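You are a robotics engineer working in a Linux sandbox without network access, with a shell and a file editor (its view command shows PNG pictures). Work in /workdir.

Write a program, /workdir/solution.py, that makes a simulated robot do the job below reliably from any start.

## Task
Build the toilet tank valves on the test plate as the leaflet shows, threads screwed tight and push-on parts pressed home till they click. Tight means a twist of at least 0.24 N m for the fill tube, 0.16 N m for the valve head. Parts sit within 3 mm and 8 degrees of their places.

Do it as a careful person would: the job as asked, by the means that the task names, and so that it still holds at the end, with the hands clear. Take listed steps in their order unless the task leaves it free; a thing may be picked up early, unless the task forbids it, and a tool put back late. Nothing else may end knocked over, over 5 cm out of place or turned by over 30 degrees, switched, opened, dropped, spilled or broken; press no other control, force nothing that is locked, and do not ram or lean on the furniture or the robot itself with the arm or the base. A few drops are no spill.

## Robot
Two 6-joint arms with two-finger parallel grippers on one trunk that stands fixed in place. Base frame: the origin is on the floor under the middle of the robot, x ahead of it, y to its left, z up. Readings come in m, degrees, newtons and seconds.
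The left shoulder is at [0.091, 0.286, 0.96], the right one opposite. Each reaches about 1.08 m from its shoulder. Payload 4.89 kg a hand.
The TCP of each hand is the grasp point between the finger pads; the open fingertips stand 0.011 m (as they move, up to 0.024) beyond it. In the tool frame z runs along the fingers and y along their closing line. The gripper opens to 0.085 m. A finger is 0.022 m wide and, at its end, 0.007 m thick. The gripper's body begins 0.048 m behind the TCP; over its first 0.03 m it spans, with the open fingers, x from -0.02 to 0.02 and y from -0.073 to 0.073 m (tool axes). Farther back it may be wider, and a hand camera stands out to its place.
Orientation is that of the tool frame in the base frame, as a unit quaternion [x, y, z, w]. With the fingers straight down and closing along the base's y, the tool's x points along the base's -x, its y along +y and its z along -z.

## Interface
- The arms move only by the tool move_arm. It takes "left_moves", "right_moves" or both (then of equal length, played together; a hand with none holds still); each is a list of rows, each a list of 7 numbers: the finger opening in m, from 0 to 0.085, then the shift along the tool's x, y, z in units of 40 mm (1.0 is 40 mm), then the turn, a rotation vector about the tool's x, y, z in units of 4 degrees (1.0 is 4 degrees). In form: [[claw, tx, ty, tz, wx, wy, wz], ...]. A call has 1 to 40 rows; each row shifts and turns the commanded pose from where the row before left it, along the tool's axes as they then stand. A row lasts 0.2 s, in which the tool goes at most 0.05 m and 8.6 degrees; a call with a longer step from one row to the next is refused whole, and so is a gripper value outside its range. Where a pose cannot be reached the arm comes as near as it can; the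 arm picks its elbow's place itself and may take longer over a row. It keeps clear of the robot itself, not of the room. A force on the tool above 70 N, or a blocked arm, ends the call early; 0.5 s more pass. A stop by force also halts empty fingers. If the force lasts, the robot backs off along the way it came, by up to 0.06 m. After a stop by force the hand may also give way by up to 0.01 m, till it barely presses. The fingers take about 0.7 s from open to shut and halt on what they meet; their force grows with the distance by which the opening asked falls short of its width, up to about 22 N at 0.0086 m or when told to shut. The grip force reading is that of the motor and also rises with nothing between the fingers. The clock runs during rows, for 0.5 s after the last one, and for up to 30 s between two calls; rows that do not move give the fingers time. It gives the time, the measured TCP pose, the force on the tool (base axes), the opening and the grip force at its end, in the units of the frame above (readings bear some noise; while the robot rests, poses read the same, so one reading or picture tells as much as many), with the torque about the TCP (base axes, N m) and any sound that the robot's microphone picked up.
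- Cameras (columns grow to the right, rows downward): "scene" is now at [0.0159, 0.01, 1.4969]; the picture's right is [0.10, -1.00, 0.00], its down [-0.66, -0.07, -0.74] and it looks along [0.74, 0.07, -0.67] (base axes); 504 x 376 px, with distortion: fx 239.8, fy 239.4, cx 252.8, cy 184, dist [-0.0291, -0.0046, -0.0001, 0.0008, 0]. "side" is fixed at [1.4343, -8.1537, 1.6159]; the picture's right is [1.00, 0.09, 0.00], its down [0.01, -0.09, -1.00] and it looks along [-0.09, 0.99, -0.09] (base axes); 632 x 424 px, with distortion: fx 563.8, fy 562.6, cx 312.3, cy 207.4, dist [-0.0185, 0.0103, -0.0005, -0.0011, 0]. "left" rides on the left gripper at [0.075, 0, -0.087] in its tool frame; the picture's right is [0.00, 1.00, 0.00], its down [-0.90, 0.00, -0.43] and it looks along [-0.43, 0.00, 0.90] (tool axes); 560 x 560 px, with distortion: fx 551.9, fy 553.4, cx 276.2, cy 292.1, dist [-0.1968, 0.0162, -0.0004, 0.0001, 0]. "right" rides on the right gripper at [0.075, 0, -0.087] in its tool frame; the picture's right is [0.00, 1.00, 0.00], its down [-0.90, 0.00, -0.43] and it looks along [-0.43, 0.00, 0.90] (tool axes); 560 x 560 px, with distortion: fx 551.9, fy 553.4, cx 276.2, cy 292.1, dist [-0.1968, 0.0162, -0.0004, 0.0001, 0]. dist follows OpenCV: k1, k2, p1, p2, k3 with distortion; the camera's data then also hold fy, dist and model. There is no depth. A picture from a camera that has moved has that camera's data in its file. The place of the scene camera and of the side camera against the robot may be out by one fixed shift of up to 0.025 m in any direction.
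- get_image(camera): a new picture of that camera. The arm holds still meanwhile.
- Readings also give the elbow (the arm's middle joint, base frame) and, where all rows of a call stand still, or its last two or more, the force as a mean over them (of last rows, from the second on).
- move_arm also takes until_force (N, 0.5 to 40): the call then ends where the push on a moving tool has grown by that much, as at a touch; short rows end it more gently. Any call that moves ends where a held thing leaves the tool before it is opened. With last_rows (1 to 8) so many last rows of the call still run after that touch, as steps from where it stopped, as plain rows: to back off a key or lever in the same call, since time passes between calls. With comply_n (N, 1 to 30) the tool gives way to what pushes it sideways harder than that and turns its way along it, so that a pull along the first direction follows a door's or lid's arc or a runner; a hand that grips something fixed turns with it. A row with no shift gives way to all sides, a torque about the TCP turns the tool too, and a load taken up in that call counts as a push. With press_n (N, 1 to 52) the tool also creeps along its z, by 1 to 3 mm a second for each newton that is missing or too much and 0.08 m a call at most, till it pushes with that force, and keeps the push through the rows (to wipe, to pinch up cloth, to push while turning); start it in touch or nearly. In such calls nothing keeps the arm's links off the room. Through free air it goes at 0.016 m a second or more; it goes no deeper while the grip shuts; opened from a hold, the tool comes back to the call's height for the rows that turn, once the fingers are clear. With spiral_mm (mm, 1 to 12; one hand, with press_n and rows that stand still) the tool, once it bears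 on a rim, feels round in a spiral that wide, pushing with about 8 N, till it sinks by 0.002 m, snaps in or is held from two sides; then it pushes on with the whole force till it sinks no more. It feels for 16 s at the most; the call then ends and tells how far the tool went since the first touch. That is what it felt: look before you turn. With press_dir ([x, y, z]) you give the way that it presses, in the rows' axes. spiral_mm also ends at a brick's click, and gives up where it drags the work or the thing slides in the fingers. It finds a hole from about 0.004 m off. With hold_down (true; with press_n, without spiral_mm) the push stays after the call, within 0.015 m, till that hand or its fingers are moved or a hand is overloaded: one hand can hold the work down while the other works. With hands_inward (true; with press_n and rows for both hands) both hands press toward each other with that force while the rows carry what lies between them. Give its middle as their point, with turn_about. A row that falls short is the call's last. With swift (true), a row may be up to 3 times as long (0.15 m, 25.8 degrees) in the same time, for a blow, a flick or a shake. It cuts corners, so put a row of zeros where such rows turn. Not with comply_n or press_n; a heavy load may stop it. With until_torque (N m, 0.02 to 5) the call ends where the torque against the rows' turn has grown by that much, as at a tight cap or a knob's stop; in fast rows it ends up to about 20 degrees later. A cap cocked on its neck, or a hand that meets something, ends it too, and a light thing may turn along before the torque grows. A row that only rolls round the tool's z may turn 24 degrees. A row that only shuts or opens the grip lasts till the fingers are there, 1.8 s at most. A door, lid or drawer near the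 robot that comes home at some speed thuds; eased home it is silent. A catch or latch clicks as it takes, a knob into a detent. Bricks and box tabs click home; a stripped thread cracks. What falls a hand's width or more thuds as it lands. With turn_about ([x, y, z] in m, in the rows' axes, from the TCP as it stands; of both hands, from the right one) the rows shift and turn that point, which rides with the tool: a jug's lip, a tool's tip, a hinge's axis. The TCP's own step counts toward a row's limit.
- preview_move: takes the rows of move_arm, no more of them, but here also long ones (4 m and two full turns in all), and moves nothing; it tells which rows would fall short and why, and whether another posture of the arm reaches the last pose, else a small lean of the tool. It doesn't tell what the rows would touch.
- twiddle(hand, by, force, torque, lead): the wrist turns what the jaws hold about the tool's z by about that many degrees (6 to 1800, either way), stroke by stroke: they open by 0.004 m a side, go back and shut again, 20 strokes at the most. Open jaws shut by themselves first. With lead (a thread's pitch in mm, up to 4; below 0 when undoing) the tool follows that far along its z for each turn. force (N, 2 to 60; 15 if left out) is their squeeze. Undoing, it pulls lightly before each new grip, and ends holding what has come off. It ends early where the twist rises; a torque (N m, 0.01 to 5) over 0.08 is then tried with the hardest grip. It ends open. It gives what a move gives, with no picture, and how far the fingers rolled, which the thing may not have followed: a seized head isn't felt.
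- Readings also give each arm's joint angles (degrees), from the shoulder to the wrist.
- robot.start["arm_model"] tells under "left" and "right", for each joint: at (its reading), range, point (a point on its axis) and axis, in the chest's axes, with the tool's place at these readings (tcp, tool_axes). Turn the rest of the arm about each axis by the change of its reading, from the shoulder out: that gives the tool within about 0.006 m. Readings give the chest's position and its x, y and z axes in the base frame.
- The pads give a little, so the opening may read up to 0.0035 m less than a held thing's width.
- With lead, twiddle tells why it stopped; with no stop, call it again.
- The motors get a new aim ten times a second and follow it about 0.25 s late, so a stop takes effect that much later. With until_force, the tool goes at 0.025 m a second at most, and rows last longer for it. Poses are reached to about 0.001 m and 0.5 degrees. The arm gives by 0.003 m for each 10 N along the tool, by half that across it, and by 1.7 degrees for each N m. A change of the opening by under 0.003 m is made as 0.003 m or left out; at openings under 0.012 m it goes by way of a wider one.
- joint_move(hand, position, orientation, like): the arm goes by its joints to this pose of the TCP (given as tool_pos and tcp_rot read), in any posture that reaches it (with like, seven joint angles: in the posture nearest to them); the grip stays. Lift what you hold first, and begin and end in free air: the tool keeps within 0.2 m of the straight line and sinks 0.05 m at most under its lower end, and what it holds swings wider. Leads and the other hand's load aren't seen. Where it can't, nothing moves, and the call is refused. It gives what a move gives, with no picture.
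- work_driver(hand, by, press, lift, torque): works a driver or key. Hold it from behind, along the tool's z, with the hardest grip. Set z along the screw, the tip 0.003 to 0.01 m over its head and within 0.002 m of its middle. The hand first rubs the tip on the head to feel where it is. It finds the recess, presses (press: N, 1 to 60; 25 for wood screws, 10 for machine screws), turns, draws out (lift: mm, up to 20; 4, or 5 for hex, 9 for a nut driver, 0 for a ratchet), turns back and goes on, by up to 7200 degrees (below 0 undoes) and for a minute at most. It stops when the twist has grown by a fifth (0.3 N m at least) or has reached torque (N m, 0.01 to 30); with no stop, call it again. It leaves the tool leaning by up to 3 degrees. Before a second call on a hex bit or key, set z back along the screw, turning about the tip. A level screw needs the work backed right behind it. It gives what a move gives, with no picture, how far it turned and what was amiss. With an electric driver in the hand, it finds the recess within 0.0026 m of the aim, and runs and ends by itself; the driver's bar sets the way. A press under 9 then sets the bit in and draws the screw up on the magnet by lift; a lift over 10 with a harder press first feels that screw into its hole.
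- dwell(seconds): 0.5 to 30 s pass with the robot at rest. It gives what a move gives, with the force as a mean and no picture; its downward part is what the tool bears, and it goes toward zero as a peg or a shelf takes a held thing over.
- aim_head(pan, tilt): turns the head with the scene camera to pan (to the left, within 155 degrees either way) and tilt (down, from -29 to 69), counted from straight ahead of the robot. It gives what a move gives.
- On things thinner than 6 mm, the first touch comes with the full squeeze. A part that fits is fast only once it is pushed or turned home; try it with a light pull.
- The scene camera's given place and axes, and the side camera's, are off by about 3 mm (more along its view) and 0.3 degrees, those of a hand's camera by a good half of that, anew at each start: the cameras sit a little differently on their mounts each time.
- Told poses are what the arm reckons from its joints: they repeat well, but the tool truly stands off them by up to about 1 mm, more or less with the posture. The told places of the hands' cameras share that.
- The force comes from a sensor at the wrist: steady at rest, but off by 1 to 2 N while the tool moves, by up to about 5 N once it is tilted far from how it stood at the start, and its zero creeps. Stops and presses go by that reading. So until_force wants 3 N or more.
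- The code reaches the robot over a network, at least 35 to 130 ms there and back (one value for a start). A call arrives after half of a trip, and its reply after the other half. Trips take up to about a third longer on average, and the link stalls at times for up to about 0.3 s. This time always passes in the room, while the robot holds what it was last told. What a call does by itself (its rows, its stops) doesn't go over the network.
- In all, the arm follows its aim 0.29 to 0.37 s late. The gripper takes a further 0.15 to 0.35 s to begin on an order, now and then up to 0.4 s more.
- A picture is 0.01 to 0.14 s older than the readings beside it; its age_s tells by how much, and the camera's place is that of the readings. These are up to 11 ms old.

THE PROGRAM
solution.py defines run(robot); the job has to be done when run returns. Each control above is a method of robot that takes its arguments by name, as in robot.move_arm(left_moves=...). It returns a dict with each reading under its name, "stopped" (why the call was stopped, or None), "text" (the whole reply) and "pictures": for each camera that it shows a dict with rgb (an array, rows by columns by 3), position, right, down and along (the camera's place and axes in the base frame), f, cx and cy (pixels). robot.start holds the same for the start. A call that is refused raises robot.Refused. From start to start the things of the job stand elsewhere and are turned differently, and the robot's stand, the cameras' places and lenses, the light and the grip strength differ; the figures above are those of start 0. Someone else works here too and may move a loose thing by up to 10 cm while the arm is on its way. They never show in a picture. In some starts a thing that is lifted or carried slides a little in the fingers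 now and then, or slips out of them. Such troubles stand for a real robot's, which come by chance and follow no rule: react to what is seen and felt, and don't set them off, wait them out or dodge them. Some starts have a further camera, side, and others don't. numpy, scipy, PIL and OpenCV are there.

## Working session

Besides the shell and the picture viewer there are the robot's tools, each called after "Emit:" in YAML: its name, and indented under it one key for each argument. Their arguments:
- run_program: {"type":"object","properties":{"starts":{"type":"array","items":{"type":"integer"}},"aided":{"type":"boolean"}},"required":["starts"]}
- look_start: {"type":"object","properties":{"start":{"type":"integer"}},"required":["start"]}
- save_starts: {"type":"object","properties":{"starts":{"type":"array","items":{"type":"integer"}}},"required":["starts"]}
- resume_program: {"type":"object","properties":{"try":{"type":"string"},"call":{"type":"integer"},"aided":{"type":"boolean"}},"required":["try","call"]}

Start 0 reads:
time: 0.0
left_tool_pos: [0.563, 0.3989, 1.0984]
left_tcp_rot: [0.0, 1.0, 0.0, 0.0]
left_ft_force: [0.0, 0.0, 0.0]
left_torque: [0.0, 0.0, 0.0]
left_width: 0.0853
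left_gripper_force: 0.0
left_joint angles: [-13.1, -0.6, 0.0, 97.1, 96.5, 90.0, -13.0]
left_elbow: [0.058, 0.412, 1.385]
right_tool_pos: [0.5396, -0.1521, 1.0369]
right_tcp_rot: [0.0, 1.0, 0.0, 0.0]
right_ft_force: [0.0, 0.0, 0.0]
right_torque: [0.0, 0.0, 0.0]
right_width: 0.0853
right_gripper_force: 0.1
right_joint angles: [15.1, 7.4, 0.0, 97.8, 105.2, 90.0, 15.1]
right_elbow: [0.1111, -0.399, 1.3821]
chest position: [0.0001, -0.0002, 0.96]
chest axes: [[1.0, 0.0, 0.0], [0.0, 1.0, 0.0], [0.0, 0.0, 1.0]]
head pan, tilt: [5.6, 41.8]
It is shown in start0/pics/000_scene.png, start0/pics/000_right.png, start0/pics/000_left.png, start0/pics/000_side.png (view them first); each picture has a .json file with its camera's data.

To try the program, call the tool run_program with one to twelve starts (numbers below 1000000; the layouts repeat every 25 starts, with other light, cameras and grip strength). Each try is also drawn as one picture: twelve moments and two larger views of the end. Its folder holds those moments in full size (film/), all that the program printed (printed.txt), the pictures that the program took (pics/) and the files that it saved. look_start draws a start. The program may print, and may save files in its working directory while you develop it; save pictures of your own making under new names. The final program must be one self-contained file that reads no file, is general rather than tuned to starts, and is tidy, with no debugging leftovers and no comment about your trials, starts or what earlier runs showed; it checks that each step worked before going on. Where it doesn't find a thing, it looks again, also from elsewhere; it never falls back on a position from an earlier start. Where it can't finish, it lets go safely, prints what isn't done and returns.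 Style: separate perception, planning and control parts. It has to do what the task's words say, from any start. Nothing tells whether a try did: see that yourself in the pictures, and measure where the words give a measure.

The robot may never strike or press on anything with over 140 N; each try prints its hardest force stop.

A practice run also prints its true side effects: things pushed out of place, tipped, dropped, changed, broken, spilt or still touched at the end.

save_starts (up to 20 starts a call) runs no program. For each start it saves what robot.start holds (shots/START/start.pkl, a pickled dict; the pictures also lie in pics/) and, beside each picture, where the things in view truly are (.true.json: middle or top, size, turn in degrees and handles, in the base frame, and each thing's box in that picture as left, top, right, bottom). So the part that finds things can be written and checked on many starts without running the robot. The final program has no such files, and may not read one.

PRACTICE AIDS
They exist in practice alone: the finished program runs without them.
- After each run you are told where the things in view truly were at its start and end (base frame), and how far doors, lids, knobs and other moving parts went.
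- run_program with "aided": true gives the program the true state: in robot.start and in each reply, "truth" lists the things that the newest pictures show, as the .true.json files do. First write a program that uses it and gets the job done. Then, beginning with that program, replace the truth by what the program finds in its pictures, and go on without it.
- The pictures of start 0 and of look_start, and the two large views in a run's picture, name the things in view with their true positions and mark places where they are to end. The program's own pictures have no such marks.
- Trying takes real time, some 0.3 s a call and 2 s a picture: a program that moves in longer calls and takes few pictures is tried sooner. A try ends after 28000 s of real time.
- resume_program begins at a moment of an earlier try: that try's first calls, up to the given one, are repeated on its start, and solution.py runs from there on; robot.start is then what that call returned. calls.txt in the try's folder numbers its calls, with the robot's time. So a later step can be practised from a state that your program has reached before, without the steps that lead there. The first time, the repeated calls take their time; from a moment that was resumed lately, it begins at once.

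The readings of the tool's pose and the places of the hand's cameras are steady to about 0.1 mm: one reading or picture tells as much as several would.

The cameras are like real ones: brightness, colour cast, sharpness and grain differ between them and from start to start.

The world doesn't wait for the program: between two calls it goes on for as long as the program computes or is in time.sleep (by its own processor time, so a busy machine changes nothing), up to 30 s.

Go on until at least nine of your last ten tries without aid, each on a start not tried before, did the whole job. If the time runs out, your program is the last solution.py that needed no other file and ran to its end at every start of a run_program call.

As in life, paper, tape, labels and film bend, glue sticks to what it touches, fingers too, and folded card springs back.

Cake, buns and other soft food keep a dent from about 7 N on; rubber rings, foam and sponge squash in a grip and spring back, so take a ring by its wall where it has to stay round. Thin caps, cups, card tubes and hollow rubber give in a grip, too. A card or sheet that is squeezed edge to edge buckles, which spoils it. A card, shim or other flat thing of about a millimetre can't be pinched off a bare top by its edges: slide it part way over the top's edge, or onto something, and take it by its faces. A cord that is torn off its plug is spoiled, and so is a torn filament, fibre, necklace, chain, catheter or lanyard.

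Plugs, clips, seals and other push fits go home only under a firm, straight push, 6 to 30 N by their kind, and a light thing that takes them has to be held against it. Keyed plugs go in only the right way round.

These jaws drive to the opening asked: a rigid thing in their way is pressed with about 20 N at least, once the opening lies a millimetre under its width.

```bash
cd /workdir; ls -laR . | head -100; cat start0/pics/*.json | head -150; nproc; free -g; python3 -V; pip list 2>/dev/null
```

```text
.:
total 16
drwxr-xr-x  4 agent agent 4096 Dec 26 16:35 .
drwxr-xr-x 22 root  root  4096 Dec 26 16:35 ..
drwxr-xr-x  2 agent agent 4096 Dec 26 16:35 pics
drwxr-xr-x  3 agent agent 4096 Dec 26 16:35 start0

./pics:
total 8
drwxr-xr-x 2 agent agent 4096 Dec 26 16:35 .
drwxr-xr-x 4 agent agent 4096 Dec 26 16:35 ..

./start0:
total 12
drwxr-xr-x 3 agent agent 4096 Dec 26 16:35 .
drwxr-xr-x 4 agent agent 4096 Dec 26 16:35 ..
drwxr-xr-x 2 agent agent 4096 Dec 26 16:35 pics

./start0/pics:
total 1488
drwxr-xr-x 2 agent agent   4096 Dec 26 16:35 .
drwxr-xr-x 3 agent agent   4096 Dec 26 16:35 ..
-rw-r--r-- 1 agent agent    273 Jan  1  1970 000_left.json
-rw-r--r-- 1 agent agent 429521 Jan  1  1970 000_left.png
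-rw-r--r-- 1 agent agent    276 Jan  1  1970 000_right.json
-rw-r--r-- 1 agent agent 405876 Jan  1  1970 000_right.png
-rw-r--r-- 1 agent agent    276 Jan  1  1970 000_scene.json
-rw-r--r-- 1 agent agent 269879 Jan  1  1970 000_scene.png
-rw-r--r-- 1 agent agent    278 Jan  1  1970 000_side.json
-rw-r--r-- 1 agent agent 386581 Jan  1  1970 000_side.png
{"position": [0.4868, 0.3996, 1.186], "right": [-0.0002, 1.0, -0.0007], "down": [0.903, 0.0005, 0.4298], "along": [0.4298, -0.0005, -0.903], "f": 551.9, "cx": 276.2, "cy": 292.1, "fy": 553.4, "dist": [-0.1968, 0.0162, -0.0004, 0.0001, 0], "model": "radial", "age_s": 0.021}{"position": [0.4642, -0.1518, 1.1234], "right": [0.0002, 1.0, -0.0008], "down": [0.9029, 0.0002, 0.4298], "along": [0.4298, -0.0008, -0.9029], "f": 551.9, "cx": 276.2, "cy": 292.1, "fy": 553.4, "dist": [-0.1968, 0.0162, -0.0004, 0.0001, 0], "model": "radial", "age_s": 0.053}{"position": [0.0159, 0.01, 1.4969], "right": [0.0981, -0.9952, 0.0], "down": [-0.6639, -0.0655, -0.7449], "along": [0.7413, 0.0731, -0.6671], "f": 239.8, "cx": 252.8, "cy": 184.0, "fy": 239.4, "dist": [-0.0291, -0.0046, -0.0001, 0.0008, 0], "model": "radial", "age_s": 0.031}{"position": [1.4343, -8.1537, 1.6159], "right": [0.9961, 0.0878, 0.0], "down": [0.0075, -0.0855, -0.9963], "along": [-0.0875, 0.9925, -0.0858], "f": 563.8, "cx": 312.3, "cy": 207.4, "fy": 562.6, "dist": [-0.0185, 0.0103, -0.0005, -0.0011, 0], "model": "radial", "age_s": 0.026}2
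               total        used        free      shared  buff/cache   available
Mem:               3           0           3           0           0           3
Swap:              0           0           0
Python 3.13.15
```

View /workdir/start0/pics/000_scene.png

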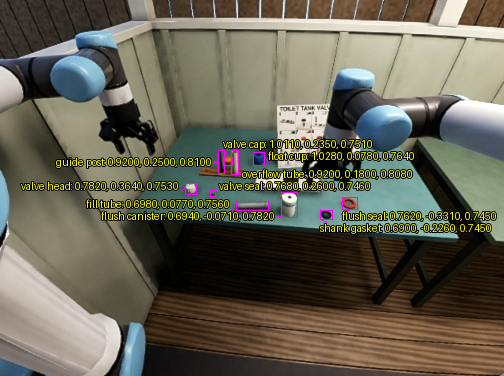

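View /workdir/start0/pics/000_right.png

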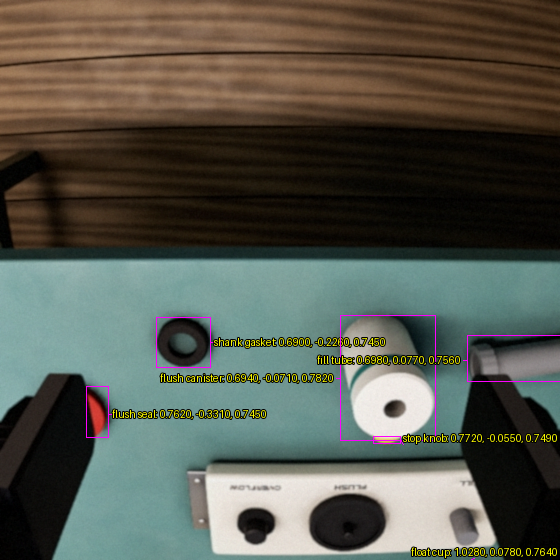

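View /workdir/start0/pics/000_left.png

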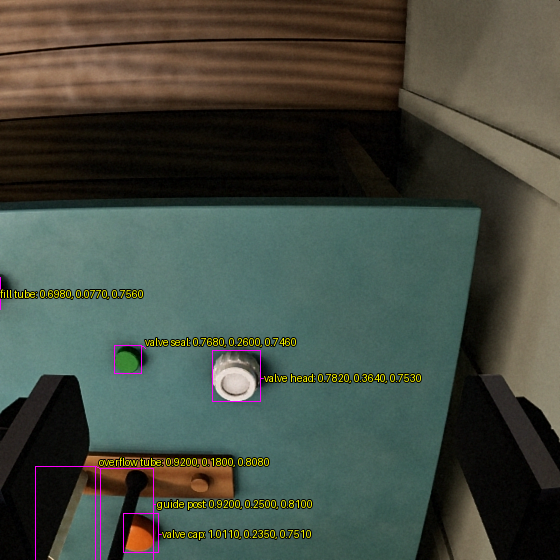

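View /workdir/start0/pics/000_side.png

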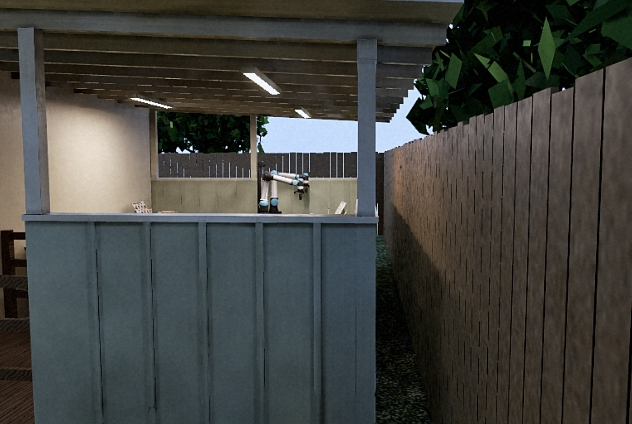

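Emit:
save_starts:
  starts: [0,1,2,3,4,5,6,7,8,9,10,11]

```text
shots/0: start.pkl, pics/000_scene.true.json, pics/000_right.true.json, pics/000_left.true.json, pics/000_side.true.json
shots/1: start.pkl, pics/000_scene.true.json, pics/000_right.true.json, pics/000_left.true.json, pics/000_side.true.json
shots/2: start.pkl, pics/000_scene.true.json, pics/000_right.true.json, pics/000_left.true.json, pics/000_side.true.json
shots/3: start.pkl, pics/000_scene.true.json, pics/000_right.true.json, pics/000_left.true.json, pics/000_side.true.json
shots/4: start.pkl, pics/000_scene.true.json, pics/000_right.true.json, pics/000_left.true.json, pics/000_side.true.json
shots/5: start.pkl, pics/000_scene.true.json, pics/000_right.true.json, pics/000_left.true.json, pics/000_side.true.json
shots/6: start.pkl, pics/000_scene.true.json, pics/000_right.true.json, pics/000_left.true.json, pics/000_side.true.json
shots/7: start.pkl, pics/000_scene.true.json, pics/000_right.true.json, pics/000_left.true.json, pics/000_side.true.json
shots/8: start.pkl, pics/000_scene.true.json, pics/000_right.true.json, pics/000_left.true.json, pics/000_side.true.json
shots/9: start.pkl, pics/000_scene.true.json, pics/000_right.true.json, pics/000_left.true.json
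shots/10: start.pkl, pics/000_scene.true.json, pics/000_right.true.json, pics/000_left.true.json, pics/000_side.true.json
shots/11: start.pkl, pics/000_scene.true.json, pics/000_right.true.json, pics/000_left.true.json, pics/000_side.true.json
```

```bash
cd /workdir; python3 -c "
import numpy, scipy, cv2, PIL; print(numpy.__version__, scipy.__version__, cv2.__version__, PIL.__version__)"; python3 -c "import matplotlib; print(matplotlib.__version__)"; python3 -c "import sklearn"; python3 -c "import torch"; which gcc g++
```

```text
2.3.5 1.16.1 4.12.0 12.3.0Traceback (most recent call last):
  File "<string>", line 1, in <module>
    import matplotlib; print(matplotlib.__version__)
    ^^^^^^^^^^^^^^^^^
ModuleNotFoundError: No module named 'matplotlib'
Traceback (most recent call last):
  File "<string>", line 1, in <module>
    import sklearn
ModuleNotFoundError: No module named 'sklearn'
Traceback (most recent call last):
  File "<string>", line 1, in <module>
    import torch
ModuleNotFoundError: No module named 'torch'
which: no gcc in (/usr/local/sbin:/usr/local/bin:/usr/sbin:/usr/bin:/sbin:/bin)
which: no g++ in (/usr/local/sbin:/usr/local/bin:/usr/sbin:/usr/bin:/sbin:/bin)
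```

```bash
cd /workdir; ls shots/0 shots/0/pics; cat shots/0/pics/000_scene.true.json; echo; cat shots/0/pics/000_right.true.json; python3 -c "
import pickle
s=pickle.load(open('shots/0/start.pkl','rb'))
for k,v in s.items():
    if k=='pictures':
        for c,p in v.items(): print(c,{kk:(vv if kk!='rgb' else vv.shape) for kk,vv in p.items()})
    else: print(k,':',v)
"
```

```text
shots/0:
pics
start.pkl

shots/0/pics:
000_left.json
000_left.png
000_left.true.json
000_right.json
000_right.png
000_right.true.json
000_scene.json
000_scene.png
000_scene.true.json
000_side.json
000_side.png
000_side.true.json
{"time_s": 0.0, "things": [{"name": "shank gasket", "centre": [0.69, -0.226, 0.745], "size": [0.041, 0.041, 0.01], "yaw": -102.0, "tilt": 0, "foot_top_z": [0.74, 0.75], "box": [320, 210, 332, 219]}, {"name": "float cup", "centre": [1.028, 0.078, 0.764], "size": [0.056, 0.056, 0.048], "yaw": -172.0, "tilt": 0, "foot_top_z": [0.74, 0.788], "box": [253, 152, 264, 165]}, {"name": "valve seal", "centre": [0.768, 0.26, 0.746], "size": [0.024, 0.024, 0.012], "yaw": -27.0, "tilt": 0, "foot_top_z": [0.74, 0.752], "box": [210, 190, 215, 196]}, {"name": "flush seal", "centre": [0.762, -0.331, 0.745], "size": [0.058, 0.058, 0.01], "yaw": -142.0, "tilt": 0, "foot_top_z": [0.74, 0.75], "box": [342, 197, 357, 209]}, {"name": "flush canister", "centre": [0.694, -0.071, 0.782], "size": [0.055, 0.055, 0.085], "yaw": -165.0, "tilt": 0, "foot_top_z": [0.74, 0.825], "box": [281, 192, 297, 217]}, {"name": "fill tube", "centre": [0.698, 0.077, 0.756], "size": [0.036, 0.036, 0.135], "yaw": 96.0, "tilt": 92, "foot_top_z": [0.735, 0.776], "box": [236, 201, 268, 210]}, {"name": "valve head", "centre": [0.782, 0.364, 0.753], "size": [0.044, 0.044, 0.026], "yaw": 69.0, "tilt": 0, "foot_top_z":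 [0.74, 0.766], "box": [185, 183, 196, 194]}, {"name": "valve cap", "centre": [1.011, 0.235, 0.751], "size": [0.046, 0.046, 0.023], "yaw": -167.0, "tilt": 0, "foot_top_z": [0.74, 0.763], "box": [223, 157, 232, 165]}, {"name": "guide post", "centre": [0.92, 0.25, 0.81], "size": [0.023, 0.024, 0.125], "yaw": -90.0, "tilt": 0, "foot_top_z": [0.748, 0.873], "box": [218, 150, 224, 173]}, {"name": "stop knob", "centre": [0.772, -0.055, 0.749], "size": [0.028, 0.028, 0.018], "yaw": 127.0, "tilt": 0, "foot_top_z": [0.74, 0.758]}, {"name": "overflow tube", "centre": [0.92, 0.18, 0.808], "size": [0.027, 0.027, 0.12], "yaw": -90.0, "tilt": 0, "foot_top_z": [0.748, 0.868], "box": [231, 150, 238, 174]}]}
{"time_s": 0.0, "things": [{"name": "shank gasket", "centre": [0.69, -0.226, 0.745], "size": [0.041, 0.041, 0.01], "yaw": -102.0, "tilt": 0, "foot_top_z": [0.74, 0.75], "box": [156, 317, 210, 367]}, {"name": "float cup", "centre": [1.028, 0.078, 0.764], "size": [0.056, 0.056, 0.048], "yaw": -172.0, "tilt": 0, "foot_top_z": [0.74, 0.788], "box": [447, 569, 501, 597]}, {"name": "valve seal", "centre": [0.768, 0.26, 0.746], "size": [0.024, 0.024, 0.012], "yaw": -27.0, "tilt": 0, "foot_top_z": [0.74, 0.752]}, {"name": "flush seal", "centre": [0.762, -0.331, 0.745], "size": [0.058, 0.058, 0.01], "yaw": -142.0, "tilt": 0, "foot_top_z": [0.74, 0.75], "box": [86, 386, 108, 437]}, {"name": "flush canister", "centre": [0.694, -0.071, 0.782], "size": [0.055, 0.055, 0.085], "yaw": -165.0, "tilt": 0, "foot_top_z": [0.74, 0.825], "box": [340, 315, 435, 440]}, {"name": "fill tube", "centre": [0.698, 0.077, 0.756], "size": [0.036, 0.036, 0.135], "yaw": 96.0, "tilt": 92, "foot_top_z": [0.735, 0.776], "box": [467, 335, 588, 381]}, {"name": "valve head", "centre": [0.782, 0.364, 0.753], "size": [0.044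, 0.044, 0.026], "yaw": 69.0, "tilt": 0, "foot_top_z": [0.74, 0.766]}, {"name": "valve cap", "centre": [1.011, 0.235, 0.751], "size": [0.046, 0.046, 0.023], "yaw": -167.0, "tilt": 0, "foot_top_z": [0.74, 0.763]}, {"name": "guide post", "centre": [0.92, 0.25, 0.81], "size": [0.023, 0.024, 0.125], "yaw": -90.0, "tilt": 0, "foot_top_z": [0.748, 0.873]}, {"name": "stop knob", "centre": [0.772, -0.055, 0.749], "size": [0.028, 0.028, 0.018], "yaw": 127.0, "tilt": 0, "foot_top_z": [0.74, 0.758], "box": [373, 436, 400, 443]}, {"name": "overflow tube", "centre": [0.92, 0.18, 0.808], "size": [0.027, 0.027, 0.12], "yaw": -90.0, "tilt": 0, "foot_top_z": [0.748, 0.868]}]}stopped : None
text : time: 0.0
left_tool_pos: [0.563, 0.3989, 1.0984]
left_tcp_rot: [0.0, 1.0, 0.0, 0.0]
left_ft_force: [0.0, 0.0, 0.0]
left_torque: [0.0, 0.0, 0.0]
left_width: 0.0853
left_gripper_force: 0.0
left_joint angles: [-13.1, -0.6, 0.0, 97.1, 96.5, 90.0, -13.0]
left_elbow: [0.058, 0.412, 1.385]
right_tool_pos: [0.5396, -0.1521, 1.0369]
right_tcp_rot: [0.0, 1.0, 0.0, 0.0]
right_ft_force: [0.0, 0.0, 0.0]
right_torque: [0.0, 0.0, 0.0]
right_width: 0.0853
right_gripper_force: 0.1
right_joint angles: [15.1, 7.4, 0.0, 97.8, 105.2, 90.0, 15.1]
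right_elbow: [0.1111, -0.399, 1.3821]
chest position: [0.0001, -0.0002, 0.96]
chest axes: [[1.0, 0.0, 0.0], [0.0, 1.0, 0.0], [0.0, 0.0, 1.0]]
head pan, tilt: [5.6, 41.8]
time : 0.0
left_tool_pos : [0.563, 0.3989, 1.0984]
left_tcp_rot : [0.0, 1.0, 0.0, 0.0]
left_ft_force : [0.0, 0.0, 0.0]
left_torque : [0.0, 0.0, 0.0]
left_width : 0.0853
left_gripper_force : 0.0
left_joint angles : [-13.1, -0.6, 0.0, 97.1, 96.5, 90.0, -13.0]
left_elbow : [0.058, 0.412, 1.385]
right_tool_pos : [0.5396, -0.1521, 1.0369]
right_tcp_rot : [0.0, 1.0, 0.0, 0.0]
right_ft_force : [0.0, 0.0, 0.0]
right_torque : [0.0, 0.0, 0.0]
right_width : 0.0853
right_gripper_force : 0.1
right_joint angles : [15.1, 7.4, 0.0, 97.8, 105.2, 90.0, 15.1]
right_elbow : [0.1111, -0.399, 1.3821]
chest position : [0.0001, -0.0002, 0.96]
chest axes : [[1.0, 0.0, 0.0], [0.0, 1.0, 0.0], [0.0, 0.0, 1.0]]
head pan, tilt : [5.6, 41.8]
scene {'position': array([0.0159, 0.01  , 1.4969]), 'right': array([ 0.0981, -0.9952,  0.    ]), 'down': array([-0.6639, -0.0655, -0.7449]), 'along': array([ 0.7413,  0.0731, -0.6671]), 'f': 239.8, 'cx': 252.8, 'cy': 184.0, 'fy': 239.4, 'dist': array([-0.0291, -0.0046, -0.0001,  0.0008,  0.    ]), 'model': 'radial', 'age_s': 0.031, 'rgb': (376, 504, 3)}
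right {'position': array([ 0.4642, -0.1518,  1.1234]), 'right': array([ 2.e-04,  1.e+00, -8.e-04]), 'down': array([9.029e-01, 2.000e-04, 4.298e-01]), 'along': array([ 4.298e-01, -8.000e-04, -9.029e-01]), 'f': 551.9, 'cx': 276.2, 'cy': 292.1, 'fy': 553.4, 'dist': array([-1.968e-01,  1.620e-02, -4.000e-04,  1.000e-04,  0.000e+00]), 'model': 'radial', 'age_s': 0.053, 'rgb': (560, 560, 3)}
left {'position': array([0.4868, 0.3996, 1.186 ]), 'right': array([-2.e-04,  1.e+00, -7.e-04]), 'down': array([9.030e-01, 5.000e-04, 4.298e-01]), 'along': array([ 4.298e-01, -5.000e-04, -9.030e-01]), 'f': 551.9, 'cx': 276.2, 'cy': 292.1, 'fy': 553.4, 'dist': array([-1.968e-01,  1.620e-02, -4.000e-04,  1.000e-04,  0.000e+00]), 'model': 'radial', 'age_s': 0.021, 'rgb': (560, 560, 3)}
side {'position': array([ 1.4343, -8.1537,  1.6159]), 'right': array([0.9961, 0.0878, 0.    ]), 'down': array([ 0.0075, -0.0855, -0.9963]), 'along': array([-0.0875,  0.9925, -0.0858]), 'f': 563.8, 'cx': 312.3, 'cy': 207.4, 'fy': 562.6, 'dist': array([-0.0185,  0.0103, -0.0005, -0.0011,  0.    ]), 'model': 'radial', 'age_s': 0.026, 'rgb': (424, 632, 3)}
arm_model : {'left': {'at': [-13.05, -0.55, 0.0, 97.09, 96.52, 89.99, -13.02], 'range': [[-170.0, 170.0], [-95.0, 112.0], [0.0, 0.0], [2.0, 164.0], [-66.0, 273.0], [-170.0, 170.0], [-175.0, 175.0]], 'point': [[0.06, 0.42, 0.0], [0.0912, 0.2856, 0.0], [0.0912, 0.2856, 0.0], [0.0576, 0.4123, 0.425], [0.437, 0.5002, 0.3804], [0.4657, 0.3765, 0.3804], [0.5631, 0.399, 0.2803]], 'axis': [[0.0, 0.0, -1.0], [-0.2258, 0.9742, 0.0], [0.0, 0.0, 0.0], [-0.2258, 0.9742, 0.0], [0.2258, -0.9742, 0.0], [0.9742, 0.2258, -0.0003], [0.0002, 0.0003, 1.0]], 'slides': [False, False, False, False, False, False, False], 'tcp': [0.563, 0.399, 0.1383], 'tool_axes': [[-1.0, -0.0005, 0.0002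], [-0.0005, 1.0, -0.0003], [-0.0002, -0.0003, -1.0]]}, 'right': {'at': [15.08, 7.36, 0.0, 97.79, 105.15, 90.0, 15.09], 'range': [[-170.0, 170.0], [-95.0, 112.0], [0.0, 0.0], [2.0, 164.0], [-66.0, 273.0], [-170.0, 170.0], [-175.0, 175.0]], 'point': [[0.06, -0.42, 0.0], [0.0241, -0.2868, 0.0], [0.0241, -0.2868, 0.0], [0.1107, -0.3991, 0.4215], [0.4761, -0.3006, 0.3191], [0.443, -0.178, 0.3191], [0.5396, -0.152, 0.2191]], 'axis': [[0.0, 0.0, 1.0], [-0.2602, 0.9655, 0.0], [0.0, 0.0, 0.0], [-0.2602, 0.9655, 0.0], [0.2602, -0.9655, 0.0], [-0.9655, -0.2602, -0.0001], [0.0001, 0.0, -1.0]], 'slides': [False, False, False, False, False, False, False], 'tcp': [0.5396, -0.152, 0.077], 'tool_axes': [[-1.0, 0.0002, -0.0001], [0.0002, 1.0, 0.0], [0.0001, 0.0, -1.0]]}}
```

Emit:
save_starts:
  starts: [12,13,14,15,16,17,18,19,20,21,22,23,24]

```text
shots/12: start.pkl, pics/000_scene.true.json, pics/000_right.true.json, pics/000_left.true.json, pics/000_side.true.json
shots/13: start.pkl, pics/000_scene.true.json, pics/000_right.true.json, pics/000_left.true.json, pics/000_side.true.json
shots/14: start.pkl, pics/000_scene.true.json, pics/000_right.true.json, pics/000_left.true.json, pics/000_side.true.json
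shots/15: start.pkl, pics/000_scene.true.json, pics/000_right.true.json, pics/000_left.true.json, pics/000_side.true.json
shots/16: start.pkl, pics/000_scene.true.json, pics/000_right.true.json, pics/000_left.true.json
shots/17: start.pkl, pics/000_scene.true.json, pics/000_right.true.json, pics/000_left.true.json, pics/000_side.true.json
shots/18: start.pkl, pics/000_scene.true.json, pics/000_right.true.json, pics/000_left.true.json, pics/000_side.true.json
shots/19: start.pkl, pics/000_scene.true.json, pics/000_right.true.json, pics/000_left.true.json, pics/000_side.true.json
shots/20: start.pkl, pics/000_scene.true.json, pics/000_right.true.json, pics/000_left.true.json, pics/000_side.true.json
shots/21: start.pkl, pics/000_scene.true.json, pics/000_right.true.json, pics/000_left.true.json, pics/000_side.true.json
shots/22: start.pkl, pics/000_scene.true.json, pics/000_right.true.json, pics/000_left.true.json
shots/23: start.pkl, pics/000_scene.true.json, pics/000_right.true.json, pics/000_left.true.json, pics/000_side.true.json
shots/24: start.pkl, pics/000_scene.true.json, pics/000_right.true.json, pics/000_left.true.json, pics/000_side.true.json
```

```bash
cd /workdir; mkdir -p tools tmp; cat > tools/mont.py <<'E'
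import sys, cv2, numpy as np
def mont(ims, cols, path, labels=None):
    h=max(i.shape[0] for i in ims); w=max(i.shape[1] for i in ims)
    rows=(len(ims)+cols-1)//cols
    out=np.zeros((rows*h,cols*w,3),np.uint8)
    for k,i in enumerate(ims):
        if i.ndim==2: i=cv2.cvtColor(i,cv2.COLOR_GRAY2BGR)
        out[k//cols*h:k//cols*h+i.shape[0],k%cols*w:k%cols*w+i.shape[1]]=i
        if labels: cv2.putText(out,str(labels[k]),(k%cols*w+3,k//cols*h+14),0,0.5,(0,255,255),1)
    cv2.imwrite(path,out)
if __name__=='__main__':
    out,cols,scale=sys.argv[1],int(sys.argv[2]),float(sys.argv[3])
    ims=[cv2.resize(cv2.imread(p),None,fx=scale,fy=scale,interpolation=cv2.INTER_AREA if scale<1 else cv2.INTER_CUBIC) for p in sys.argv[4:]]
    mont(ims,cols,out,['/'.join(p.split('/')[-3:]) for p in sys.argv[4:]])
E
python3 tools/mont.py tmp/m.png 3 1 $(for i in 0 1 2 3 4 5 6 7 8 9 10 11; do echo shots/$i/pics/000_scene.png; done)
```

```text
(no output)
```

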